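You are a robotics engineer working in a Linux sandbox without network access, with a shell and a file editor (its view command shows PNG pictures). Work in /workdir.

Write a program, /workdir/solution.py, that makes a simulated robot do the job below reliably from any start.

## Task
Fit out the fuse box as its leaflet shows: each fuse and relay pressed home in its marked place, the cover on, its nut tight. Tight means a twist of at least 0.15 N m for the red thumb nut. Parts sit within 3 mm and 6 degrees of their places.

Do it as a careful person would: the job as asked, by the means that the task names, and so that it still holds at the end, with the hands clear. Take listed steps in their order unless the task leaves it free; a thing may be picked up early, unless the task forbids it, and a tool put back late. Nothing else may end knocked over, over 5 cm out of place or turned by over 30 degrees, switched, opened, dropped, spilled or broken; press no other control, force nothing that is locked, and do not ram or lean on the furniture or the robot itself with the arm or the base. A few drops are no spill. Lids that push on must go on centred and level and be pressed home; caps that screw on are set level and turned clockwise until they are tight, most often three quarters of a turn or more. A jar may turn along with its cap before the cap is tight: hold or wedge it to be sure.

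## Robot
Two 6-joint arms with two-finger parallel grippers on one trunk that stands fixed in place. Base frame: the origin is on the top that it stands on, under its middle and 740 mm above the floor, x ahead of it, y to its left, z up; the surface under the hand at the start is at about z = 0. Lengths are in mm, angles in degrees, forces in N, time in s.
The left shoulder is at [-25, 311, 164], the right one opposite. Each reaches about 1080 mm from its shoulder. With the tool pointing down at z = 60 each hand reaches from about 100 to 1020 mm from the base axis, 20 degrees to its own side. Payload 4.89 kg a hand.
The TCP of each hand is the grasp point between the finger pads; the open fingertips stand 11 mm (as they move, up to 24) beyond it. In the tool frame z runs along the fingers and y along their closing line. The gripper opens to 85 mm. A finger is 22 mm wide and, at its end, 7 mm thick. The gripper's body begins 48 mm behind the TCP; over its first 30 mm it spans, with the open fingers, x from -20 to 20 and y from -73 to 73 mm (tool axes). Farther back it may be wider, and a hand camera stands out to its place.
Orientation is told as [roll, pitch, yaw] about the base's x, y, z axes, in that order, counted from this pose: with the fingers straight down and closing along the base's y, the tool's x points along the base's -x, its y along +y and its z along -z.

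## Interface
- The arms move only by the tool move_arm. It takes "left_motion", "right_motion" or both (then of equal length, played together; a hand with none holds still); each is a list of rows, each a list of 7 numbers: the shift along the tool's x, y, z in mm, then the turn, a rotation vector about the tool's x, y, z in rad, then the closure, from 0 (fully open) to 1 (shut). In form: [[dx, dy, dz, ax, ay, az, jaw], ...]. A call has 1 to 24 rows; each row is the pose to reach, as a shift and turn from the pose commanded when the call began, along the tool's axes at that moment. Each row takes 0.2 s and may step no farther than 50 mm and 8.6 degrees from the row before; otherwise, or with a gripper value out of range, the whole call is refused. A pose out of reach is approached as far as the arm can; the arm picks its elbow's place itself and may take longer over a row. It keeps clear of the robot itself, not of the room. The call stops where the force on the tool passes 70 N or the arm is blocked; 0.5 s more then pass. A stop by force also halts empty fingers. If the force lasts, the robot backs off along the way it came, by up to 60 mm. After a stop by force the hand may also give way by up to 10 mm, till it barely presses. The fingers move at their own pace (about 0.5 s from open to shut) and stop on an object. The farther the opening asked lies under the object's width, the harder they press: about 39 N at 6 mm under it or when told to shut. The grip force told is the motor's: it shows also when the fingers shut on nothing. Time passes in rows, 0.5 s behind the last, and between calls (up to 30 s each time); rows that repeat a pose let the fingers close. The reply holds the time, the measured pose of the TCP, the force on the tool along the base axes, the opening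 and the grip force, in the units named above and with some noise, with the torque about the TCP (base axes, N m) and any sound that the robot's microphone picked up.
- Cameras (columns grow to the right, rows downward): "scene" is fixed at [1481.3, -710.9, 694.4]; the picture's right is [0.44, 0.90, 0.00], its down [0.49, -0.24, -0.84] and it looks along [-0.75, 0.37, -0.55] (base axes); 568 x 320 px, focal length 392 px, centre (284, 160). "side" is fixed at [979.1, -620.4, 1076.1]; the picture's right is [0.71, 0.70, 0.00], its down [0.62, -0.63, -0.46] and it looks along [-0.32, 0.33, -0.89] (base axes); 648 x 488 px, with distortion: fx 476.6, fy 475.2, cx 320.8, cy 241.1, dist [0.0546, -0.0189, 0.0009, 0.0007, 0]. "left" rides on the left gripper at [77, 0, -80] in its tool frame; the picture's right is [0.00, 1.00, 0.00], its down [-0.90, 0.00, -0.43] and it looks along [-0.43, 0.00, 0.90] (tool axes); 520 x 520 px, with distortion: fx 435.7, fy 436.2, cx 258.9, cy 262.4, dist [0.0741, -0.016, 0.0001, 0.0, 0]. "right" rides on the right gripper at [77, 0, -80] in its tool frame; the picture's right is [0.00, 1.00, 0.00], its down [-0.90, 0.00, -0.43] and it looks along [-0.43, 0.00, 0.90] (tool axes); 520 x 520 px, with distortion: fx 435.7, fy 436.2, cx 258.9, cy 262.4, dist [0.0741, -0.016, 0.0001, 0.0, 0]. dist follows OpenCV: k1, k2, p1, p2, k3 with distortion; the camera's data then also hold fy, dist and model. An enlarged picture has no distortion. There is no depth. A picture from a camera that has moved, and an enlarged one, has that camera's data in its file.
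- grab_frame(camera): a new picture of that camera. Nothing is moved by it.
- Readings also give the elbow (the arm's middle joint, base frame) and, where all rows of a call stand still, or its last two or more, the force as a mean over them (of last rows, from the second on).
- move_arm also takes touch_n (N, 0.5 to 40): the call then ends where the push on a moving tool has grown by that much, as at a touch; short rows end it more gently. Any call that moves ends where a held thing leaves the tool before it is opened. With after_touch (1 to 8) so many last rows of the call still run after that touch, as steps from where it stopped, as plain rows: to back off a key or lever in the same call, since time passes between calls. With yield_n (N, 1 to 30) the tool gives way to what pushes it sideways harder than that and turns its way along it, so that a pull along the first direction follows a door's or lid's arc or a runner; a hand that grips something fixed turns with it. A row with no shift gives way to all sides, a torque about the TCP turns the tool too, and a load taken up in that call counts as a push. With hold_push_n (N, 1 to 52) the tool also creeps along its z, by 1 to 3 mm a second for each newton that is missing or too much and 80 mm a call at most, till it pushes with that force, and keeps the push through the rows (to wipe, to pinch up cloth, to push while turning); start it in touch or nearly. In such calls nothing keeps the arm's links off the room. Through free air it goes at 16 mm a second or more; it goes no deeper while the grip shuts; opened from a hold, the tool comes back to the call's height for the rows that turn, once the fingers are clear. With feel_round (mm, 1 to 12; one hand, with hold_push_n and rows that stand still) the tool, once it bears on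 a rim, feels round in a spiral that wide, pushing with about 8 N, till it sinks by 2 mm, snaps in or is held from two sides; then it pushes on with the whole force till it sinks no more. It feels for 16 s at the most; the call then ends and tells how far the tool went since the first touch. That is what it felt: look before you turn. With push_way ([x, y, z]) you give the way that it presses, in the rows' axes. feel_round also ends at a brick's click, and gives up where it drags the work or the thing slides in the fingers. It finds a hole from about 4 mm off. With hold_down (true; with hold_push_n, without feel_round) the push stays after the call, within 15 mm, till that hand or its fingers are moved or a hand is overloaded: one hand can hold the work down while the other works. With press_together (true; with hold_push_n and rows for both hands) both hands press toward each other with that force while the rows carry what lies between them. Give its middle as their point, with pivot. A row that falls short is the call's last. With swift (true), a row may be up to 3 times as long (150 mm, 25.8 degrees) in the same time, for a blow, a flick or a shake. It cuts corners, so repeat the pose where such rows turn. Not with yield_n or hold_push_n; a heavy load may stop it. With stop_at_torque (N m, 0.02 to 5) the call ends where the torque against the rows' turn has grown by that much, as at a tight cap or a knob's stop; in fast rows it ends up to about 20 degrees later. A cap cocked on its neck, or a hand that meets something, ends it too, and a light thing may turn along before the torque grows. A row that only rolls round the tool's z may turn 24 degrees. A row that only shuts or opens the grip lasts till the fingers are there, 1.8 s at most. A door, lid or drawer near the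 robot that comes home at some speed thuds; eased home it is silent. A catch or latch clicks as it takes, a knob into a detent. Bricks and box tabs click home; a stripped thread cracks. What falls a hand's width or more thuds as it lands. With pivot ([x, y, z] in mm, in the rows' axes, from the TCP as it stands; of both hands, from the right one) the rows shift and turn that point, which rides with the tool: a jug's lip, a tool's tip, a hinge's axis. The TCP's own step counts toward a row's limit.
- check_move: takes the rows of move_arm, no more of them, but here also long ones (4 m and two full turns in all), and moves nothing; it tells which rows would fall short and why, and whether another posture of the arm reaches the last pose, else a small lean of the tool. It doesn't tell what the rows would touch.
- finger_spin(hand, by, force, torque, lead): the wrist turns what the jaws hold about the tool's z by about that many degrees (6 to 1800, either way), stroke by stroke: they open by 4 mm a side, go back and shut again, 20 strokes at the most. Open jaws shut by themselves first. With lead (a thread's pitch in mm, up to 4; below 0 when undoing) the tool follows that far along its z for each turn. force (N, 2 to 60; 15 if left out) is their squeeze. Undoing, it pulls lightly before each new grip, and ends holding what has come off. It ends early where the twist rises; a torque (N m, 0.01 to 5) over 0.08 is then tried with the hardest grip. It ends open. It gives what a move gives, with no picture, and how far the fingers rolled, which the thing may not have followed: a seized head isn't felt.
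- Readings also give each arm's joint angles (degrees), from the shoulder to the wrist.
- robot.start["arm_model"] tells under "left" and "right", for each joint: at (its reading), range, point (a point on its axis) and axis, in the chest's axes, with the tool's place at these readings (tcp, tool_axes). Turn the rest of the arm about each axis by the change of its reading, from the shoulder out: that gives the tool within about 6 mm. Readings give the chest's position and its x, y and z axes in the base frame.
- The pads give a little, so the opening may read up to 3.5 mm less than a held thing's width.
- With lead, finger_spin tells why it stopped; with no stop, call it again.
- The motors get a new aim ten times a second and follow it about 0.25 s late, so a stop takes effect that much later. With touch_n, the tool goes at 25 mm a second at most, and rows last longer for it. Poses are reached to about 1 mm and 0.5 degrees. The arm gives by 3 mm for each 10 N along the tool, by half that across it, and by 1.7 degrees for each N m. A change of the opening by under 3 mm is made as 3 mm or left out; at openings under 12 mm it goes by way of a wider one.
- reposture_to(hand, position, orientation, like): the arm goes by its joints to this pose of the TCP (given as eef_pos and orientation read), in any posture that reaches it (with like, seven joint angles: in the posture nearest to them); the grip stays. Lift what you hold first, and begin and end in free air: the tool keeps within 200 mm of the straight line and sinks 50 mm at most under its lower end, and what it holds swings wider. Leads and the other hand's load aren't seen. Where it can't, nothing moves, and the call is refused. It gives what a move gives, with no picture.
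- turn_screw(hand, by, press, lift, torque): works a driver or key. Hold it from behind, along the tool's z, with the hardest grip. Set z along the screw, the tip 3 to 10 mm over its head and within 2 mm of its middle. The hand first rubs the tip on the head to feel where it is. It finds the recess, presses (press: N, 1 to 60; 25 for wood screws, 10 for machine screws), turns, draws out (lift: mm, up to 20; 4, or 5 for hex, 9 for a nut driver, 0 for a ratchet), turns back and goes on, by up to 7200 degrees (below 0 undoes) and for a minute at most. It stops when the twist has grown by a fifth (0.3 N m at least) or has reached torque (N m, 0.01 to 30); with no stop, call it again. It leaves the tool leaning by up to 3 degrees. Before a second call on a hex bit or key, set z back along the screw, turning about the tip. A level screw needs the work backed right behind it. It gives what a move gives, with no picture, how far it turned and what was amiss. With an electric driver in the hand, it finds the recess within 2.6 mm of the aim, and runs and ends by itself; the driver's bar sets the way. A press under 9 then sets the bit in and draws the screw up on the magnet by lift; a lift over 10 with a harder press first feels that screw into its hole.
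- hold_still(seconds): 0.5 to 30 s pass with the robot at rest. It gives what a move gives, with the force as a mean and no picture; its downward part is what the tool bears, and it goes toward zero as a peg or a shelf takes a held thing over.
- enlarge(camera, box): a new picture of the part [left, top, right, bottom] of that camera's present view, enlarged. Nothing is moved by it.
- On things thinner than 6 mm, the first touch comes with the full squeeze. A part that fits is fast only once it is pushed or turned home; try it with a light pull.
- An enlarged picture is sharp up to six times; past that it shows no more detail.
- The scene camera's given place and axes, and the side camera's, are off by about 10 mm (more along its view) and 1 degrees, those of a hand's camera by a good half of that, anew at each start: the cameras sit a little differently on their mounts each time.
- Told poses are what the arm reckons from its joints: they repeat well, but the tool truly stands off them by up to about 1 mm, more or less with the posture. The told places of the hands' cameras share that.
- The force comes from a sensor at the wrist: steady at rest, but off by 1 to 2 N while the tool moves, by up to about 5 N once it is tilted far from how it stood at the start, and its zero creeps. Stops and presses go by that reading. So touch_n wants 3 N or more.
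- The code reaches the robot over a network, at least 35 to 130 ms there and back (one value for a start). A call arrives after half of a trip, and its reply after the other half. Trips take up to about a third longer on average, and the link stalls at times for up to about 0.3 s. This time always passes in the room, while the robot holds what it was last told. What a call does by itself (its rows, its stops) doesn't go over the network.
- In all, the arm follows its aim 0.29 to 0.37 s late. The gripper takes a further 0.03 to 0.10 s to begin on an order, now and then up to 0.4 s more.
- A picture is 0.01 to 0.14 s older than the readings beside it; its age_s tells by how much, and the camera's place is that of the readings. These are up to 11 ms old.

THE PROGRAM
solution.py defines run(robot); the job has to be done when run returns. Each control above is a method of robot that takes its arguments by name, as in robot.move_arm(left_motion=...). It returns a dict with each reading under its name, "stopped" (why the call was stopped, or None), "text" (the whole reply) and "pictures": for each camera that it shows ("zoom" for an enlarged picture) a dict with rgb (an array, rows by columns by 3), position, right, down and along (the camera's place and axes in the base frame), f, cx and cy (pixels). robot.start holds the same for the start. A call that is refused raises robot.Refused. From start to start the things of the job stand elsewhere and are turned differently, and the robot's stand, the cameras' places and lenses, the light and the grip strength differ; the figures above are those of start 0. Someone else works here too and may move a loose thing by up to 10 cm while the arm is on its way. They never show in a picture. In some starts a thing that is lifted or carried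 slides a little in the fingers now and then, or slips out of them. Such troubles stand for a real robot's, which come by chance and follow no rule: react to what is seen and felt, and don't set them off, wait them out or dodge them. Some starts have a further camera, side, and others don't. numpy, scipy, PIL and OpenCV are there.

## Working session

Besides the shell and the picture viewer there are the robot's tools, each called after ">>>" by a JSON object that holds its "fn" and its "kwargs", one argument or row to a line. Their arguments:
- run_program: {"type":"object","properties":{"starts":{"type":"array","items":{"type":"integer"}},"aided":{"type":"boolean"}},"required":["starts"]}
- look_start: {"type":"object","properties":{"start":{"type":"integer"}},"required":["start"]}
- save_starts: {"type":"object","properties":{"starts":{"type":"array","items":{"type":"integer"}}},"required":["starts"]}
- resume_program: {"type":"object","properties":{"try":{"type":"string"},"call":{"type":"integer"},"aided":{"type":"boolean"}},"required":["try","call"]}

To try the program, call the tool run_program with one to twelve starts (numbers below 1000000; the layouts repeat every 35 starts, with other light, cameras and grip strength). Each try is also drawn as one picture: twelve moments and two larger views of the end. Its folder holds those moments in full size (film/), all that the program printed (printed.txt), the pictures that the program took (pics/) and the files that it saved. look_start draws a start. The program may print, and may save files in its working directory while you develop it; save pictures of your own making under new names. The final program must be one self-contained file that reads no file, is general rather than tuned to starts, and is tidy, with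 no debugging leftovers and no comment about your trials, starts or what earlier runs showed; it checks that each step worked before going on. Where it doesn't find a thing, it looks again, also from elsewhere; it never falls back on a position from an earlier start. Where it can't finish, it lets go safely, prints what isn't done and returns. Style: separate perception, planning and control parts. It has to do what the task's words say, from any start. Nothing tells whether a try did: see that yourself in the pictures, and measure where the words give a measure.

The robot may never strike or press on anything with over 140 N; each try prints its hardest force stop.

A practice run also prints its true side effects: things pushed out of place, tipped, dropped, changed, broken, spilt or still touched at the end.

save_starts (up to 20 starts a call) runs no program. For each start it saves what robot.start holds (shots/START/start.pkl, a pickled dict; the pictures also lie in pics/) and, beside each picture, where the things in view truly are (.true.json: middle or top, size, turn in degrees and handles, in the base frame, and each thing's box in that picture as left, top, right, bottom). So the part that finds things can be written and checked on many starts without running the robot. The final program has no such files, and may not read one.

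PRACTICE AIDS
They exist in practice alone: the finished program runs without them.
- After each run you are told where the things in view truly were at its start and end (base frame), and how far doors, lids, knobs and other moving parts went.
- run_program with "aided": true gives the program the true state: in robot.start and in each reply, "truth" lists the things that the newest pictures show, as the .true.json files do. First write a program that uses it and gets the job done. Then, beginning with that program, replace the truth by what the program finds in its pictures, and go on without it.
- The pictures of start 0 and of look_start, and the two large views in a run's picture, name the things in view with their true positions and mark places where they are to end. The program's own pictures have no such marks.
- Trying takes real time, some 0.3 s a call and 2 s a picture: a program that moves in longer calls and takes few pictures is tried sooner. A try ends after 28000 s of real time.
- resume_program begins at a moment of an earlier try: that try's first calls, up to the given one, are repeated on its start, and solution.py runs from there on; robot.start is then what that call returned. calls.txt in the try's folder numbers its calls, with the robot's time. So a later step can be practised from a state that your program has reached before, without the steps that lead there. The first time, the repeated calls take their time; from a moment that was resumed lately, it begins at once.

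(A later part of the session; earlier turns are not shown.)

>>> {"fn": "run_program", "kwargs": {
  "starts": [125,122,129,130,131,132,133,134,135,136,137,138],
  "aided": false
}}

```text
start 125: the program ran to its end; ended at 970 s after 422 calls; force stops 0; side effects: none; picture: runs/033_start125/film.png
truly, at the start (base frame, mm): fuse block middle [853.0, -225.0, 47.0], turned 3.0 degrees; clear fuse cover middle [1087.0, -298.0, 34.0], turned 95.0 degrees; large yellow fuse middle [801.0, -360.0, 4.0], turned 127.0 degrees; large green fuse middle [509.0, -438.0, 4.0], turned -150.0 degrees; large orange fuse middle [756.0, -421.0, 4.0], turned 47.0 degrees; large red fuse middle [878.0, -434.0, 4.0], turned -32.0 degrees; large blue fuse middle [558.0, -226.0, 4.0], turned 55.0 degrees; large white fuse middle [941.0, -364.0, 4.0], turned 13.0 degrees; black relay middle [491.0, -279.0, 14.0], turned 120.0 degrees; grey relay middle [629.0, -456.0, 14.0], turned -13.0 degrees; red thumb nut middle [743.0, -364.0, 8.0], turned 162.0 degrees; model boat leaflet middle [519.0, 30.0, 133.0], turned -90.0 degrees; model water can middle [325.0, -403.0, 25.0], turned -90.0 degrees; cabin roof middle [372.0, 30.0, 21.0], turned -90.0 degrees; mushroom vent middle [325.0, -351.0, 20.0], turned -90.0 degrees; bow board middle [255.0, -403.0, 32.0], turned -90.0 degrees
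truly, at the end (base frame, mm): fuse block middle [851.0, -225.0, 47.0], turned 3.0 degrees; clear fuse cover middle [850.0, -225.0, 47.0], turned -177.0 degrees; large yellow fuse middle [785.0, -253.0, 39.0], turned 3.0 degrees; large green fuse middle [812.0, -251.0, 39.0], turned -177.0 degrees; large orange fuse middle [839.0, -250.0, 39.0], turned -177.0 degrees; large red fuse middle [866.0, -248.0, 39.0], turned -177.0 degrees; large blue fuse middle [892.0, -246.0, 39.0], turned 3.0 degrees; large white fuse middle [919.0, -245.0, 39.0], turned 3.0 degrees; black relay middle [809.0, -205.0, 42.0], turned 3.0 degrees; grey relay middle [889.0, -201.0, 42.0], turned -177.0 degrees; red thumb nut middle [851.0, -225.0, 88.0], turned 131.0 degrees; fuse stand middle [648.0, -314.0, 9.0], turned 0.0 degrees; model boat leaflet middle [519.0, 30.0, 133.0], turned -90.0 degrees; model water can middle [325.0, -403.0, 25.0], turned -90.0 degrees
truly, parts that move: kitchen scale tare button slides from 0 (shut) to 2 (open) mm: -0 at the start, -0 to -0 on the way, -0 at the end

start 122: the program ran to its end; ended at 1170 s after 501 calls; force stops 0; side effects: none; picture: runs/033_start122/film.png
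truly, at the start (base frame, mm): fuse block middle [868.0, -232.0, 47.0], turned 0.0 degrees; clear fuse cover middle [1096.0, -259.0, 34.0], turned 90.0 degrees; large yellow fuse middle [790.0, -460.0, 4.0], turned -152.0 degrees; large green fuse middle [514.0, -268.0, 4.0], turned -1.0 degrees; large orange fuse middle [707.0, -179.0, 4.0], turned -45.0 degrees; large red fuse middle [728.0, -374.0, 4.0], turned -13.0 degrees; large blue fuse middle [920.0, -438.0, 4.0], turned -111.0 degrees; large white fuse middle [669.0, -464.0, 4.0], turned 74.0 degrees; black relay middle [825.0, -371.0, 14.0], turned -136.0 degrees; grey relay middle [776.0, -384.0, 14.0], turned -180.0 degrees; red thumb nut middle [1008.0, -383.0, 8.0], turned 138.0 degrees; model boat leaflet middle [519.0, 30.0, 133.0], turned -90.0 degrees; cabin roof middle [372.0, 30.0, 21.0], turned -90.0 degrees; roof rest middle [372.0, 30.0, 6.0], turned -90.0 degrees; model hull middle [255.0, 30.0, 26.0], turned -90.0 degrees; fuse stand middle [648.0, -315.0, 9.0], turned 0.0 degrees
truly, at the end (base frame, mm): fuse block middle [866.0, -232.0, 47.0], turned 0.0 degrees; clear fuse cover middle [867.0, -232.0, 47.0], turned -180.0 degrees; large yellow fuse middle [799.0, -256.0, 39.0], turned 0.0 degrees; large green fuse middle [826.0, -256.0, 39.0], turned 0.0 degrees; large orange fuse middle [853.0, -256.0, 39.0], turned 0.0 degrees; large red fuse middle [880.0, -256.0, 39.0], turned 180.0 degrees; large blue fuse middle [907.0, -256.0, 39.0], turned 0.0 degrees; large white fuse middle [934.0, -256.0, 39.0], turned 0.0 degrees; black relay middle [826.0, -210.0, 42.0], turned 0.0 degrees; grey relay middle [906.0, -210.0, 42.0], turned 0.0 degrees; red thumb nut middle [866.0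, -232.0, 88.0], turned 102.0 degrees; fuse stand middle [648.0, -313.0, 9.0], turned 0.0 degrees; model boat leaflet middle [519.0, 30.0, 133.0], turned -90.0 degrees; red cabin middle [340.0, 330.0, 21.0], turned -90.0 degrees; model water can middle [325.0, -403.0, 25.0], turned -90.0 degrees

start 129: the program ran to its end; ended at 1278 s after 553 calls; force stops 0; side effects: none; picture: runs/033_start129/film.png
truly, at the start (base frame, mm): fuse block middle [866.0, -234.0, 47.0], turned 2.0 degrees; clear fuse cover middle [1074.0, -271.0, 34.0], turned 97.0 degrees; large yellow fuse middle [663.0, -152.0, 4.0], turned -94.0 degrees; large green fuse middle [793.0, -419.0, 4.0], turned 34.0 degrees; large orange fuse middle [519.0, -387.0, 4.0], turned -178.0 degrees; large red fuse middle [857.0, -432.0, 4.0], turned 132.0 degrees; large blue fuse middle [555.0, -242.0, 4.0], turned -29.0 degrees; large white fuse middle [922.0, -403.0, 4.0], turned 138.0 degrees; black relay middle [523.0, -302.0, 14.0], turned 34.0 degrees; grey relay middle [837.0, -357.0, 14.0], turned -42.0 degrees; red thumb nut middle [1094.0, -444.0, 8.0], turned 170.0 degrees; model boat leaflet middle [519.0, 30.0, 133.0], turned -90.0 degrees; cabin roof middle [372.0, 30.0, 21.0], turned -90.0 degrees; roof rest middle [372.0, 30.0, 6.0], turned -90.0 degrees; model hull middle [255.0, 30.0, 26.0], turned -90.0 degrees; mushroom vent middle [325.0, -247.0, 20.0], turned -90.0 degrees
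truly, at the end (base frame, mm): fuse block middle [865.0, -234.0, 47.0], turned 2.0 degrees; clear fuse cover middle [866.0, -235.0, 47.0], turned -178.0 degrees; large yellow fuse middle [798.0, -261.0, 39.0], turned 2.0 degrees; large green fuse middle [825.0, -260.0, 39.0], turned 2.0 degrees; large orange fuse middle [852.0, -258.0, 39.0], turned 2.0 degrees; large red fuse middle [879.0, -258.0, 39.0], turned 2.0 degrees; large blue fuse middle [906.0, -257.0, 39.0], turned 2.0 degrees; large white fuse middle [933.0, -256.0, 39.0], turned 2.0 degrees; black relay middle [824.0, -213.0, 42.0], turned 2.0 degrees; grey relay middle [904.0, -210.0, 42.0], turned 2.0 degrees; red thumb nut middle [865.0, -234.0, 88.0], turned 150.0 degrees; fuse stand middle [648.0, -315.0, 9.0], turned 0.0 degrees; model boat leaflet middle [519.0, 30.0, 133.0], turned -90.0 degrees; red cabin middle [340.0, 330.0, 21.0], turned -90.0 degrees; model water can middle [325.0, -403.0, 25.0], turned -90.0 degrees

start 130: the program ran to its end; ended at 1060 s after 429 calls; force stops 0; side effects: none; picture: runs/033_start130/film.png
truly, at the start (base frame, mm): fuse block middle [869.0, -219.0, 47.0], turned -1.0 degrees; clear fuse cover middle [1070.0, -313.0, 34.0], turned 91.0 degrees; large yellow fuse middle [901.0, -449.0, 4.0], turned 80.0 degrees; large green fuse middle [983.0, -380.0, 4.0], turned -121.0 degrees; large orange fuse middle [679.0, -155.0, 4.0], turned 175.0 degrees; large red fuse middle [731.0, -351.0, 4.0], turned -110.0 degrees; large blue fuse middle [801.0, -444.0, 4.0], turned 12.0 degrees; large white fuse middle [920.0, -339.0, 4.0], turned -93.0 degrees; black relay middle [914.0, -398.0, 14.0], turned 9.0 degrees; grey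 relay middle [848.0, -424.0, 14.0], turned 92.0 degrees; red thumb nut middle [975.0, -446.0, 8.0], turned 95.0 degrees; model boat leaflet middle [519.0, 30.0, 133.0], turned -90.0 degrees; cabin roof middle [372.0, 30.0, 21.0], turned -90.0 degrees; roof rest middle [372.0, 30.0, 6.0], turned -90.0 degrees; model water can middle [325.0, -403.0, 25.0], turned -90.0 degrees; model hull middle [255.0, 30.0, 26.0], turned -90.0 degrees
truly, at the end (base frame, mm): fuse block middle [868.0, -220.0, 47.0], turned -1.0 degrees; clear fuse cover middle [869.0, -220.0, 48.0], turned 179.0 degrees; large yellow fuse middle [800.0, -243.0, 39.0], turned -1.0 degrees; large green fuse middle [827.0, -243.0, 39.0], turned -1.0 degrees; large orange fuse middle [854.0, -243.0, 39.0], turned 179.0 degrees; large red fuse middle [881.0, -244.0, 39.0], turned -1.0 degrees; large blue fuse middle [908.0, -244.0, 39.0], turned -1.0 degrees; large white fuse middle [935.0, -244.0, 39.0], turned -1.0 degrees; black relay middle [828.0, -197.0, 42.0], turned -1.0 degrees; grey relay middle [908.0, -198.0, 42.0], turned -1.0 degrees; red thumb nut middle [868.0, -220.0, 88.0], turned 62.0 degrees; fuse stand middle [649.0, -315.0, 9.0], turned 0.0 degrees; model boat leaflet middle [519.0, 30.0, 133.0], turned -90.0 degrees; model water can middle [325.0, -403.0, 25.0], turned -90.0 degrees
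truly, parts that move: kitchen scale tare button slides from 0 (shut) to 2 (open) mm: -0 at the start, -0 to -0 on the way, -0 at the end

start 131: the program ran to its end; ended at 992 s after 401 calls; force stops 0; side effects: none; picture: runs/033_start131/film.png
truly, at the start (base frame, mm): fuse block middle [792.0, -397.0, 47.0], turned 92.0 degrees; clear fuse cover middle [1020.0, -305.0, 34.0], turned 91.0 degrees; large yellow fuse middle [676.0, -516.0, 4.0], turned 148.0 degrees; large green fuse middle [920.0, -466.0, 4.0], turned -49.0 degrees; large orange fuse middle [752.0, -219.0, 4.0], turned 67.0 degrees; large red fuse middle [909.0, -252.0, 4.0], turned -6.0 degrees; large blue fuse middle [676.0, -329.0, 4.0], turned 172.0 degrees; large white fuse middle [845.0, -230.0, 4.0], turned 159.0 degrees; black relay middle [403.0, -360.0, 14.0], turned 135.0 degrees; grey relay middle [486.0, -480.0, 14.0], turned 61.0 degrees; red thumb nut middle [1062.0, -464.0, 8.0], turned -34.0 degrees; model boat leaflet middle [469.0, -20.0, 133.0], turned -90.0 degrees; cabin roof middle [322.0, -20.0, 21.0], turned -90.0 degrees; roof rest middle [322.0, -20.0, 6.0], turned -90.0 degrees; model water can middle [275.0, -453.0, 25.0], turned -90.0 degrees; fuse stand middle [598.0, -365.0, 9.0], turned 0.0 degrees
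truly, at the end (base frame, mm): fuse block middle [790.0, -397.0, 47.0], turned 92.0 degrees; clear fuse cover middle [791.0, -397.0, 48.0], turned -88.0 degrees; large yellow fuse middle [816.0, -463.0, 39.0], turned -88.0 degrees; large green fuse middle [816.0, -436.0, 39.0], turned -88.0 degrees; large orange fuse middle [815.0, -409.0, 39.0], turned 92.0 degrees; large red fuse middle [814.0, -382.0, 39.0], turned -88.0 degrees; large blue fuse middle [813.0, -355.0, 39.0], turned -88.0 degrees; large white fuse middle [812.0, -328.0, 39.0], turned -88.0 degrees; black relay middle [769.0, -437.0, 42.0], turned -88.0 degrees; grey relay middle [767.0, -357.0, 42.0], turned -88.0 degrees; red thumb nut middle [790.0, -397.0, 88.0], turned -64.0 degrees; fuse stand middle [598.0, -365.0, 9.0], turned 0.0 degrees; red cabin middle [290.0, 280.0, 21.0], turned -90.0 degrees; fuse box leaflet middle [820.0, -81.0, 133.0], turned 0.0 degrees; model boat leaflet middle [469.0, -20.0, 133.0], turned -90.0 degrees

start 132: the program ran to its end; ended at 1153 s after 501 calls; force stops 0; side effects: none; picture: runs/033_start132/film.png
truly, at the start (base frame, mm): fuse block middle [860.0, -235.0, 47.0], turned 0.0 degrees; clear fuse cover middle [1081.0, -258.0, 34.0], turned 95.0 degrees; large yellow fuse middle [715.0, -465.0, 4.0], turned -98.0 degrees; large green fuse middle [638.0, -482.0, 4.0], turned -169.0 degrees; large orange fuse middle [674.0, -215.0, 23.0], turned -90.0 degrees; large red fuse middle [721.0, -196.0, 9.0], turned 173.0 degrees; large blue fuse middle [781.0, -406.0, 4.0], turned 150.0 degrees; large white fuse middle [540.0, -395.0, 4.0], turned -131.0 degrees; black relay middle [512.0, -246.0, 14.0], turned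 138.0 degrees; grey relay middle [892.0, -407.0, 14.0], turned -113.0 degrees; red thumb nut middle [1051.0, -441.0, 8.0], turned -29.0 degrees; model boat leaflet middle [519.0, 30.0, 133.0], turned -90.0 degrees; cabin roof middle [372.0, 30.0, 21.0], turned -90.0 degrees; roof rest middle [372.0, 30.0, 6.0], turned -90.0 degrees; model water can middle [325.0, -403.0, 25.0], turned -90.0 degrees; mushroom vent middle [325.0, -351.0, 20.0], turned -90.0 degrees
truly, at the end (base frame, mm): fuse block middle [855.0, -234.0, 47.0], turned -1.0 degrees; clear fuse cover middle [856.0, -234.0, 48.0], turned 179.0 degrees; large yellow fuse middle [788.0, -257.0, 39.0], turned -1.0 degrees; large green fuse middle [815.0, -258.0, 39.0], turned -1.0 degrees; large orange fuse middle [842.0, -258.0, 39.0], turned 179.0 degrees; large red fuse middle [869.0, -258.0, 39.0], turned 179.0 degrees; large blue fuse middle [896.0, -258.0, 39.0], turned -1.0 degrees; large white fuse middle [923.0, -259.0, 39.0], turned -1.0 degrees; black relay middle [815.0, -211.0, 42.0], turned -1.0 degrees; grey relay middle [895.0, -212.0, 42.0], turned -1.0 degrees; red thumb nut middle [855.0, -234.0, 88.0], turned -42.0 degrees; fuse stand middle [647.0, -315.0, 9.0], turned 1.0 degrees; model boat leaflet middle [519.0, 30.0, 133.0], turned -90.0 degrees; model water can middle [325.0, -403.0, 25.0], turned -90.0 degrees

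start 133: the program ran to its end; ended at 899 s after 385 calls; force stops 0; side effects: none; picture: runs/033_start133/film.png
truly, at the start (base frame, mm): fuse block middle [876.0, -272.0, 47.0], turned -1.0 degrees; clear fuse cover middle [1078.0, -345.0, 34.0], turned 92.0 degrees; large yellow fuse middle [549.0, -276.0, 4.0], turned 87.0 degrees; large green fuse middle [887.0, -426.0, 4.0], turned -12.0 degrees; large orange fuse middle [513.0, -326.0, 4.0], turned -6.0 degrees; large red fuse middle [557.0, -469.0, 4.0], turned 104.0 degrees; large blue fuse middle [763.0, -412.0, 4.0], turned 55.0 degrees; large white fuse middle [818.0, -479.0, 4.0], turned 73.0 degrees; black relay middle [822.0, -397.0, 14.0], turned 24.0 degrees; grey relay middle [537.0, -381.0, 14.0], turned 23.0 degrees; red thumb nut middle [958.0, -487.0, 8.0], turned 22.0 degrees; model boat leaflet middle [519.0, -20.0, 133.0], turned -90.0 degrees; fuse stand middle [648.0, -365.0, 9.0], turned 0.0 degrees; model water can middle [325.0, -453.0, 25.0], turned -90.0 degrees; cabin roof middle [372.0, -20.0, 21.0], turned -90.0 degrees; roof rest middle [372.0, -20.0, 6.0], turned -90.0 degrees
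truly, at the end (base frame, mm): fuse block middle [874.0, -272.0, 47.0], turned -1.0 degrees; clear fuse cover middle [874.0, -271.0, 48.0], turned 179.0 degrees; large yellow fuse middle [806.0, -294.0, 39.0], turned -1.0 degrees; large green fuse middle [833.0, -295.0, 39.0], turned -1.0 degrees; large orange fuse middle [860.0, -295.0, 39.0], turned -1.0 degrees; large red fuse middle [887.0, -296.0, 39.0], turned -1.0 degrees; large blue fuse middle [914.0, -296.0, 39.0], turned -1.0 degrees; large white fuse middle [941.0, -297.0, 39.0], turned -1.0 degrees; black relay middle [834.0, -249.0, 42.0], turned -1.0 degrees; grey relay middle [914.0, -250.0, 42.0], turned -1.0 degrees; red thumb nut middle [874.0, -272.0, 88.0], turned 35.0 degrees; fuse stand middle [648.0, -364.0, 9.0], turned 0.0 degrees; red cabin middle [340.0, 280.0, 21.0], turned -90.0 degrees; model water can middle [325.0, -453.0, 25.0], turned -90.0 degrees; model chimney middle [325.0, -349.0, 30.0], turned -90.0 degrees; mushroom vent middle [325.0, -401.0, 20.0], turned -90.0 degrees
truly, parts that move: kitchen scale tare button slides from 0 (shut) to 2 (open) mm: -0 at the start, -0 to -0 on the way, -0 at the end

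start 134: the program ran to its end; ended at 1147 s after 502 calls; force stops 0; side effects: none; picture: runs/033_start134/film.png
truly, at the start (base frame, mm): fuse block middle [857.0, -241.0, 47.0], turned 3.0 degrees; clear fuse cover middle [1094.0, -310.0, 34.0], turned 91.0 degrees; large yellow fuse middle [550.0, -329.0, 4.0], turned 55.0 degrees; large green fuse middle [944.0, -371.0, 4.0], turned 2.0 degrees; large orange fuse middle [869.0, -374.0, 4.0], turned 35.0 degrees; large red fuse middle [753.0, -457.0, 4.0], turned -169.0 degrees; large blue fuse middle [730.0, -405.0, 4.0], turned -85.0 degrees; large white fuse middle [875.0, -436.0, 4.0], turned 7.0 degrees; black relay middle [566.0, -391.0, 14.0], turned -71.0 degrees; grey relay middle [656.0, -158.0, 14.0], turned -83.0 degrees; red thumb nut middle [975.0, -450.0, 8.0], turned -147.0 degrees; model boat leaflet middle [519.0, 30.0, 133.0], turned -90.0 degrees; model water can middle [325.0, -403.0, 25.0], turned -90.0 degrees; cabin roof middle [372.0, 30.0, 21.0], turned -90.0 degrees; roof rest middle [372.0, 30.0, 6.0], turned -90.0 degrees; bow board middle [255.0, -403.0, 32.0], turned -90.0 degrees
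truly, at the end (base frame, mm): fuse block middle [856.0, -241.0, 47.0], turned 3.0 degrees; clear fuse cover middle [857.0, -240.0, 48.0], turned -177.0 degrees; large yellow fuse middle [790.0, -268.0, 39.0], turned 3.0 degrees; large green fuse middle [817.0, -267.0, 39.0], turned 3.0 degrees; large orange fuse middle [844.0, -266.0, 39.0], turned -177.0 degrees; large red fuse middle [871.0, -264.0, 39.0], turned 3.0 degrees; large blue fuse middle [898.0, -263.0, 39.0], turned 3.0 degrees; large white fuse middle [925.0, -262.0, 39.0], turned 3.0 degrees; black relay middle [815.0, -220.0, 42.0], turned 3.0 degrees; grey relay middle [895.0, -217.0, 42.0], turned 3.0 degrees; red thumb nut middle [856.0, -241.0, 88.0], turned -173.0 degrees; fuse stand middle [649.0, -315.0, 9.0], turned 0.0 degrees; model boat leaflet middle [519.0, 30.0, 133.0], turned -90.0 degrees; red cabin middle [340.0, 330.0, 21.0], turned -90.0 degrees; model water can middle [325.0, -403.0, 25.0], turned -90.0 degrees
truly, parts that move: kitchen scale tare button slides from 0 (shut) to 2 (open) mm: -0 at the start, -0 to -0 on the way, -0 at the end

start 135: the program ran to its end; ended at 1088 s after 482 calls; force stops 0; side effects: none; picture: runs/033_start135/film.png
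truly, at the start (base frame, mm): fuse block middle [867.0, -241.0, 47.0], turned 1.0 degrees; clear fuse cover middle [1086.0, -248.0, 34.0], turned 96.0 degrees; large yellow fuse middle [561.0, -360.0, 4.0], turned -83.0 degrees; large green fuse middle [531.0, -277.0, 4.0], turned 110.0 degrees; large orange fuse middle [779.0, -366.0, 4.0], turned -171.0 degrees; large red fuse middle [655.0, -164.0, 4.0], turned 15.0 degrees; large blue fuse middle [570.0, -217.0, 4.0], turned 13.0 degrees; large white fuse middle [875.0, -357.0, 4.0], turned 109.0 degrees; black relay middle [695.0, -458.0, 14.0], turned 177.0 degrees; grey relay middle [856.0, -434.0, 14.0], turned -52.0 degrees; red thumb nut middle [790.0, -440.0, 8.0], turned 42.0 degrees; model boat leaflet middle [519.0, 30.0, 133.0], turned -90.0 degrees; model water can middle [325.0, -403.0, 25.0], turned -90.0 degrees; bow board middle [255.0, -403.0, 32.0], turned -90.0 degrees; model chimney middle [325.0, -299.0, 30.0], turned -90.0 degrees; peg board middle [290.0, -325.0, 8.0], turned -90.0 degrees
truly, at the end (base frame, mm): fuse block middle [866.0, -241.0, 47.0], turned 1.0 degrees; clear fuse cover middle [867.0, -241.0, 48.0], turned -179.0 degrees; large yellow fuse middle [798.0, -266.0, 39.0], turned -179.0 degrees; large green fuse middle [825.0, -265.0, 39.0], turned 1.0 degrees; large orange fuse middle [852.0, -265.0, 39.0], turned 1.0 degrees; large red fuse middle [879.0, -264.0, 39.0], turned -179.0 degrees; large blue fuse middle [906.0, -265.0, 39.0], turned 1.0 degrees; large white fuse middle [933.0, -265.0, 39.0], turned 1.0 degrees; black relay middle [826.0, -219.0, 42.0], turned -179.0 degrees; grey relay middle [906.0, -218.0, 42.0], turned 1.0 degrees; red thumb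 nut middle [866.0, -241.0, 88.0], turned 12.0 degrees; fuse stand middle [649.0, -315.0, 9.0], turned 0.0 degrees; model boat leaflet middle [519.0, 30.0, 133.0], turned -90.0 degrees; model water can middle [325.0, -403.0, 25.0], turned -90.0 degrees
truly, parts that move: kitchen scale tare button slides from 0 (shut) to 2 (open) mm: -0 at the start, -0 to -0 on the way, -0 at the end

start 136: the program ran to its end; ended at 1075 s after 469 calls; force stops 0; side effects: none; picture: runs/033_start136/film.png
truly, at the start (base frame, mm): fuse block middle [860.0, -235.0, 47.0], turned 0.0 degrees; clear fuse cover middle [1057.0, -289.0, 34.0], turned 85.0 degrees; large yellow fuse middle [570.0, -430.0, 4.0], turned 88.0 degrees; large green fuse middle [810.0, -363.0, 4.0], turned -71.0 degrees; large orange fuse middle [641.0, -159.0, 4.0], turned 28.0 degrees; large red fuse middle [558.0, -234.0, 4.0], turned -147.0 degrees; large blue fuse middle [936.0, -340.0, 4.0], turned 90.0 degrees; large white fuse middle [505.0, -365.0, 4.0], turned -174.0 degrees; black relay middle [882.0, -351.0, 14.0], turned -76.0 degrees; grey relay middle [773.0, -423.0, 14.0], turned 169.0 degrees; red thumb nut middle [943.0, -401.0, 8.0], turned 50.0 degrees; model boat leaflet middle [519.0, 30.0, 133.0], turned -90.0 degrees; cabin roof middle [372.0, 30.0, 21.0], turned -90.0 degrees; model water can middle [325.0, -403.0, 25.0], turned -90.0 degrees; roof rest middle [372.0, 30.0, 6.0], turned -90.0 degrees; fuse box leaflet middle [870.0, -31.0, 133.0], turned 0.0 degrees
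truly, at the end (base frame, mm): fuse block middle [858.0, -235.0, 47.0], turned 0.0 degrees; clear fuse cover middle [859.0, -234.0, 48.0], turned -180.0 degrees; large yellow fuse middle [791.0, -259.0, 39.0], turned 0.0 degrees; large green fuse middle [818.0, -259.0, 39.0], turned 0.0 degrees; large orange fuse middle [845.0, -259.0, 39.0], turned 0.0 degrees; large red fuse middle [872.0, -259.0, 39.0], turned 0.0 degrees; large blue fuse middle [899.0, -259.0, 39.0], turned 0.0 degrees; large white fuse middle [926.0, -259.0, 39.0], turned 0.0 degrees; black relay middle [818.0, -212.0, 42.0], turned 0.0 degrees; grey relay middle [898.0, -213.0, 42.0], turned 0.0 degrees; red thumb nut middle [858.0, -235.0, 88.0], turned 24.0 degrees; fuse stand middle [648.0, -315.0, 9.0], turned 0.0 degrees; model boat leaflet middle [519.0, 30.0, 133.0], turned -90.0 degrees; red cabin middle [340.0, 330.0, 21.0], turned -90.0 degrees; model water can middle [325.0, -403.0, 25.0], turned -90.0 degrees
truly, parts that move: kitchen scale tare button slides from 0 (shut) to 2 (open) mm: -0 at the start, -0 to -0 on the way, -0 at the end

start 137: the program ran to its end; ended at 960 s after 405 calls; force stops 0; side effects: none; picture: runs/033_start137/film.png
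truly, at the start (base frame, mm): fuse block middle [860.0, -285.0, 47.0], turned 0.0 degrees; clear fuse cover middle [1079.0, -326.0, 34.0], turned 92.0 degrees; large yellow fuse middle [928.0, -415.0, 4.0], turned -105.0 degrees; large green fuse middle [841.0, -436.0, 4.0], turned 90.0 degrees; large orange fuse middle [519.0, -314.0, 4.0], turned 13.0 degrees; large red fuse middle [746.0, -488.0, 4.0], turned -15.0 degrees; large blue fuse middle [515.0, -497.0, 4.0], turned -84.0 degrees; large white fuse middle [529.0, -400.0, 4.0], turned 38.0 degrees; black relay middle [744.0, -408.0, 14.0], turned 76.0 degrees; grey relay middle [682.0, -514.0, 14.0], turned -132.0 degrees; red thumb nut middle [861.0, -491.0, 8.0], turned -32.0 degrees; model boat leaflet middle [519.0, -20.0, 133.0], turned -90.0 degrees; cabin roof middle [372.0, -20.0, 21.0], turned -90.0 degrees; roof rest middle [372.0, -20.0, 6.0], turned -90.0 degrees; model water can middle [325.0, -453.0, 25.0], turned -90.0 degrees; model hull middle [255.0, -20.0, 26.0], turned -90.0 degrees
truly, at the end (base frame, mm): fuse block middle [857.0, -286.0, 47.0], turned 0.0 degrees; clear fuse cover middle [857.0, -285.0, 48.0], turned -180.0 degrees; large yellow fuse middle [790.0, -310.0, 39.0], turned 0.0 degrees; large green fuse middle [817.0, -310.0, 39.0], turned 0.0 degrees; large orange fuse middle [844.0, -309.0, 39.0], turned -180.0 degrees; large red fuse middle [871.0, -309.0, 39.0], turned -180.0 degrees; large blue fuse middle [898.0, -309.0, 39.0], turned 0.0 degrees; large white fuse middle [925.0, -310.0, 39.0], turned 0.0 degrees; black relay middle [817.0, -264.0, 42.0], turned 0.0 degrees; grey relay middle [897.0, -263.0, 42.0], turned 0.0 degrees; red thumb nut middle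 [857.0, -286.0, 88.0], turned -53.0 degrees; fuse stand middle [648.0, -364.0, 9.0], turned 0.0 degrees; model water can middle [325.0, -453.0, 25.0], turned -90.0 degrees; model chimney middle [325.0, -349.0, 30.0], turned -90.0 degrees; mushroom vent middle [325.0, -401.0, 20.0], turned -90.0 degrees

start 138: the program ran to its end; ended at 1212 s after 532 calls; force stops 0; side effects: none; picture: runs/033_start138/film.png
truly, at the start (base frame, mm): fuse block middle [838.0, -346.0, 47.0], turned 108.0 degrees; clear fuse cover middle [1037.0, -329.0, 34.0], turned 92.0 degrees; large yellow fuse middle [513.0, -411.0, 4.0], turned -108.0 degrees; large green fuse middle [610.0, -212.0, 4.0], turned -3.0 degrees; large orange fuse middle [678.0, -314.0, 4.0], turned -106.0 degrees; large red fuse middle [693.0, -394.0, 4.0], turned -165.0 degrees; large blue fuse middle [532.0, -495.0, 4.0], turned -30.0 degrees; large white fuse middle [521.0, -300.0, 4.0], turned 39.0 degrees; black relay middle [607.0, -523.0, 14.0], turned 129.0 degrees; grey relay middle [463.0, -337.0, 14.0], turned 64.0 degrees; red thumb nut middle [874.0, -522.0, 8.0], turned -116.0 degrees; model boat leaflet middle [469.0, -20.0, 133.0], turned -90.0 degrees; cabin roof middle [322.0, -20.0, 21.0], turned -90.0 degrees; model hull middle [205.0, -20.0, 26.0], turned -90.0 degrees; model water can middle [275.0, -453.0, 25.0], turned -90.0 degrees; fuse box leaflet middle [820.0, -81.0, 133.0], turned 0.0 degrees
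truly, at the end (base frame, mm): fuse block middle [834.0, -346.0, 47.0], turned 109.0 degrees; clear fuse cover middle [834.0, -347.0, 48.0], turned 109.0 degrees; large yellow fuse middle [879.0, -402.0, 39.0], turned -71.0 degrees; large green fuse middle [870.0, -377.0, 39.0], turned -71.0 degrees; large orange fuse middle [861.0, -351.0, 39.0], turned -71.0 degrees; large red fuse middle [853.0, -325.0, 39.0], turned 109.0 degrees; large blue fuse middle [844.0, -300.0, 39.0], turned -71.0 degrees; large white fuse middle [836.0, -274.0, 39.0], turned -71.0 degrees; black relay middle [827.0, -391.0, 42.0], turned -71.0 degrees; grey relay middle [801.0, -315.0, 42.0], turned -71.0 degrees; red thumb nut middle [834.0, -346.0, 88.0], turned -149.0 degrees; fuse stand middle [598.0, -367.0, 9.0], turned 0.0 degrees; red cabin middle [290.0, 280.0, 21.0], turned -90.0 degrees; fuse box leaflet middle [820.0, -81.0, 133.0], turned 0.0 degrees; model boat leaflet middle [469.0, -20.0, 133.0], turned -90.0 degrees
```

```bash
cd /workdir && for d in runs/033_*; do echo "== $d: printed=$(wc -c < $d/printed.txt) $(cat $d/printed.txt | head -3)"; grep -c . $d/calls.txt; grep finger_spin $d/calls.txt | cut -c1-100; done; ls dev | head -80
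```

```text
== runs/033_start122: printed=0 
501
493 1027.0 s finger_spin
495 1079.1 s finger_spin
496 1130.5 s finger_spin
498 1153.1 s finger_spin
499 1165.3 s finger_spin
== runs/033_start125: printed=0 
422
413 828.1 s finger_spin
415 880.1 s finger_spin
417 931.9 s finger_spin
419 953.6 s finger_spin
420 965.3 s finger_spin
== runs/033_start129: printed=0 
553
544 1134.4 s finger_spin
546 1186.9 s finger_spin
548 1239.6 s finger_spin
550 1261.8 s finger_spin
551 1273.6 s finger_spin
== runs/033_start130: printed=0 
429
420 915.3 s finger_spin
422 968.0 s finger_spin
424 1020.4 s finger_spin
426 1043.2 s finger_spin
427 1055.2 s finger_spin
== runs/033_start131: printed=0 
401
392 845.3 s finger_spin
394 899.1 s finger_spin
396 952.6 s finger_spin
398 975.1 s finger_spin
399 987.3 s finger_spin
== runs/033_start132: printed=0 
501
493 1014.3 s finger_spin
495 1065.3 s finger_spin
496 1115.0 s finger_spin
498 1136.6 s finger_spin
499 1148.4 s finger_spin
== runs/033_start133: printed=0 
385
376 758.0 s finger_spin
378 809.8 s finger_spin
380 861.4 s finger_spin
382 882.9 s finger_spin
383 894.7 s finger_spin
== runs/033_start134: printed=0 
502
493 1005.7 s finger_spin
495 1058.1 s finger_spin
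497 1109.3 s finger_spin
499 1131.3 s finger_spin
500 1142.8 s finger_spin
== runs/033_start135: printed=0 
482
473 946.1 s finger_spin
475 997.8 s finger_spin
477 1049.3 s finger_spin
479 1071.3 s finger_spin
480 1083.0 s finger_spin
== runs/033_start136: printed=0 
469
460 931.5 s finger_spin
462 982.7 s finger_spin
464 1034.3 s finger_spin
466 1057.9 s finger_spin
467 1069.7 s finger_spin
== runs/033_start137: printed=0 
405
397 818.5 s finger_spin
399 870.9 s finger_spin
401 922.9 s finger_spin
402 943.8 s finger_spin
403 955.4 s finger_spin
== runs/033_start138: printed=0 
532
523 1067.8 s finger_spin
525 1120.2 s finger_spin
527 1173.3 s finger_spin
529 1195.7 s finger_spin
530 1207.7 s finger_spin
ba1.py
cal0.pkl
col.pkl
colours.pkl
cv0.py
drops.py
e1.py
e10.py
e11.py
e2.py
e3.py
e4.py
e5.py
e6.py
e7.py
e8.py
e9.py
ed.py
equiv.py
final_v1.py
final_v2.py
final_v3.py
fing.pkl
k0.py
lb.py
lib0.py
lib1.py
m1.py
m2.py
m3.py
marks.py
mode.py
p1.py
p2.py
p3.py
p4.py
p5.py
p6.py
q1.py
q10.py
q2.py
q3.py
q4.py
q5.py
q6.py
q7.py
q8.py
q9.py
r1.py
r10.py
r11.py
r12.py
r13.py
r14.py
r15.py
r16.py
r17.py
r18.py
r19.py
r2.py
r20.py
r21.py
r22.py
r3.py
r4.py
r5.py
r6.py
r7.py
r8.py
r9.py
sol.py
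src_v1
src_v2
src_v3
src_v4
src_v5
src_v6
t1.py
t2.py
t3.py
```

View /workdir/runs/033_start129/film.png

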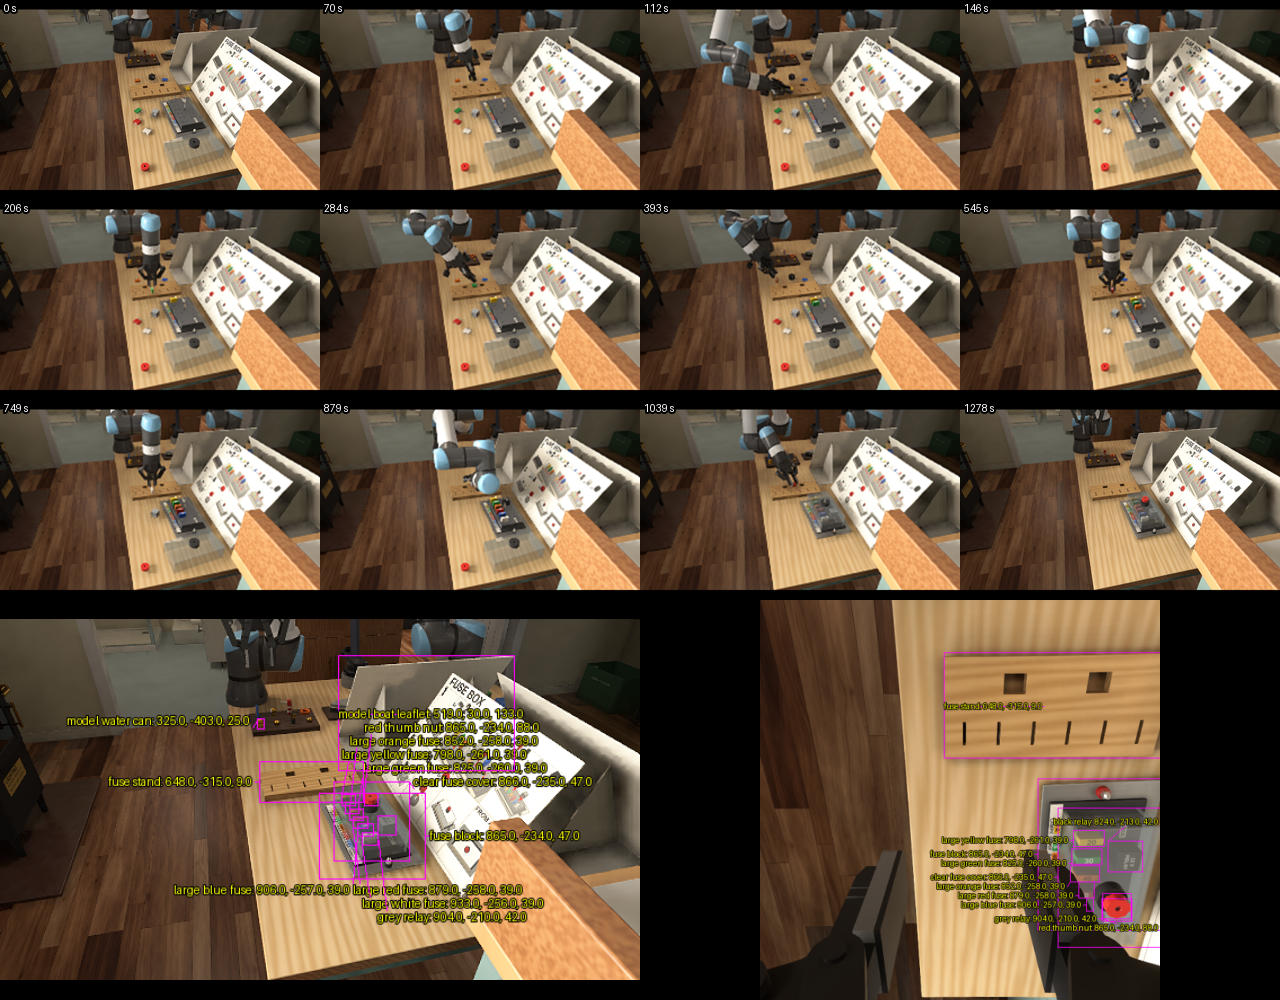

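```bash
cd /workdir && cat dev/drops.py; ls runs/033_start129 runs/033_start129/pics | head -40; head -30 runs/033_start129/calls.txt; grep -n "seat" src/b_shapes.py | head -20
```

```text
import glob,re,sys
for f in sorted(glob.glob('/workdir/runs/%s*/trace.txt'%sys.argv[1])):
    L=open(f).read().split('\n'); carries=sum(l.startswith(' goal') for l in L); n=0
    for i,l in enumerate(L):
        if 'SETBACK it slipped' in l:
            n+=1
            part=[x for x in L[:i] if x.startswith('==')][-1][3:]
            g=[x for x in L[:i] if x.startswith(' grasp')][-1]
            j=max(k for k in range(i) if L[k].startswith(' grasp'))
            slid=[re.sub(r'\s+',' ',x)[:62] for x in L[j:i] if 'SLID' in x]
            stop=re.search(r'\[[^\]]*\] \[[^\]]*\]',L[i-1].split('}')[-1])
            nxt=[x for x in L[i:] if x.startswith('  found '+part)]
            print(f.split('/')[-2][:12],part[:9],re.search(r'lean \d+',g).group(0),'stop',stop and stop.group(0),'->',nxt and re.sub(r'\s+',' ',nxt[0][8+len(part):]).replace('err','e')[:90],'|',slid[:-1])
    print('   ',f.split('/')[-2],'carries',carries,'drops',n,'slides',sum('SLID' in l for l in L)-n)
runs/033_start129:
calls.txt
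film
film.png
pics
printed.txt
solution.py

runs/033_start129/pics:
000_left.json
000_left.png
000_right.json
000_right.png
000_scene.json
000_scene.png
000_side.json
000_side.png
003_right.json
003_right.png
006_right.json
006_right.png
008_right.json
008_right.png
011_right.json
011_right.png
013_right.json
013_right.png
015_right.json
015_right.png
018_right.json
018_right.png
020_right.json
020_right.png
022_right.json
022_right.png
025_right.json
025_right.png
034_right.json
034_right.png
046_right.json
1 3.2 s move_arm
2 5.0 s move_arm
3 5.1 s grab_frame
4 7.3 s move_arm
5 7.5 s grab_frame
6 9.3 s move_arm
7 9.4 s grab_frame
8 11.4 s move_arm
9 11.5 s grab_frame
10 13.6 s move_arm
11 13.7 s grab_frame
12 15.7 s move_arm
13 15.8 s grab_frame
14 19.1 s move_arm
15 19.2 s grab_frame
16 21.4 s move_arm
17 21.5 s grab_frame
18 23.4 s move_arm
19 23.5 s grab_frame
20 56.9 s move_arm
21 57.0 s grab_frame
22 58.4 s move_arm
23 61.6 s move_arm
24 63.0 s move_arm
25 64.7 s move_arm
26 66.7 s move_arm
27 70.1 s move_arm
28 70.2 s grab_frame
29 71.5 s move_arm
30 73.9 s move_arm
180:# Its seat is that frame when it is home, in the block's frame.
181:Part = namedtuple("Part", "name kind shape seat")
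```

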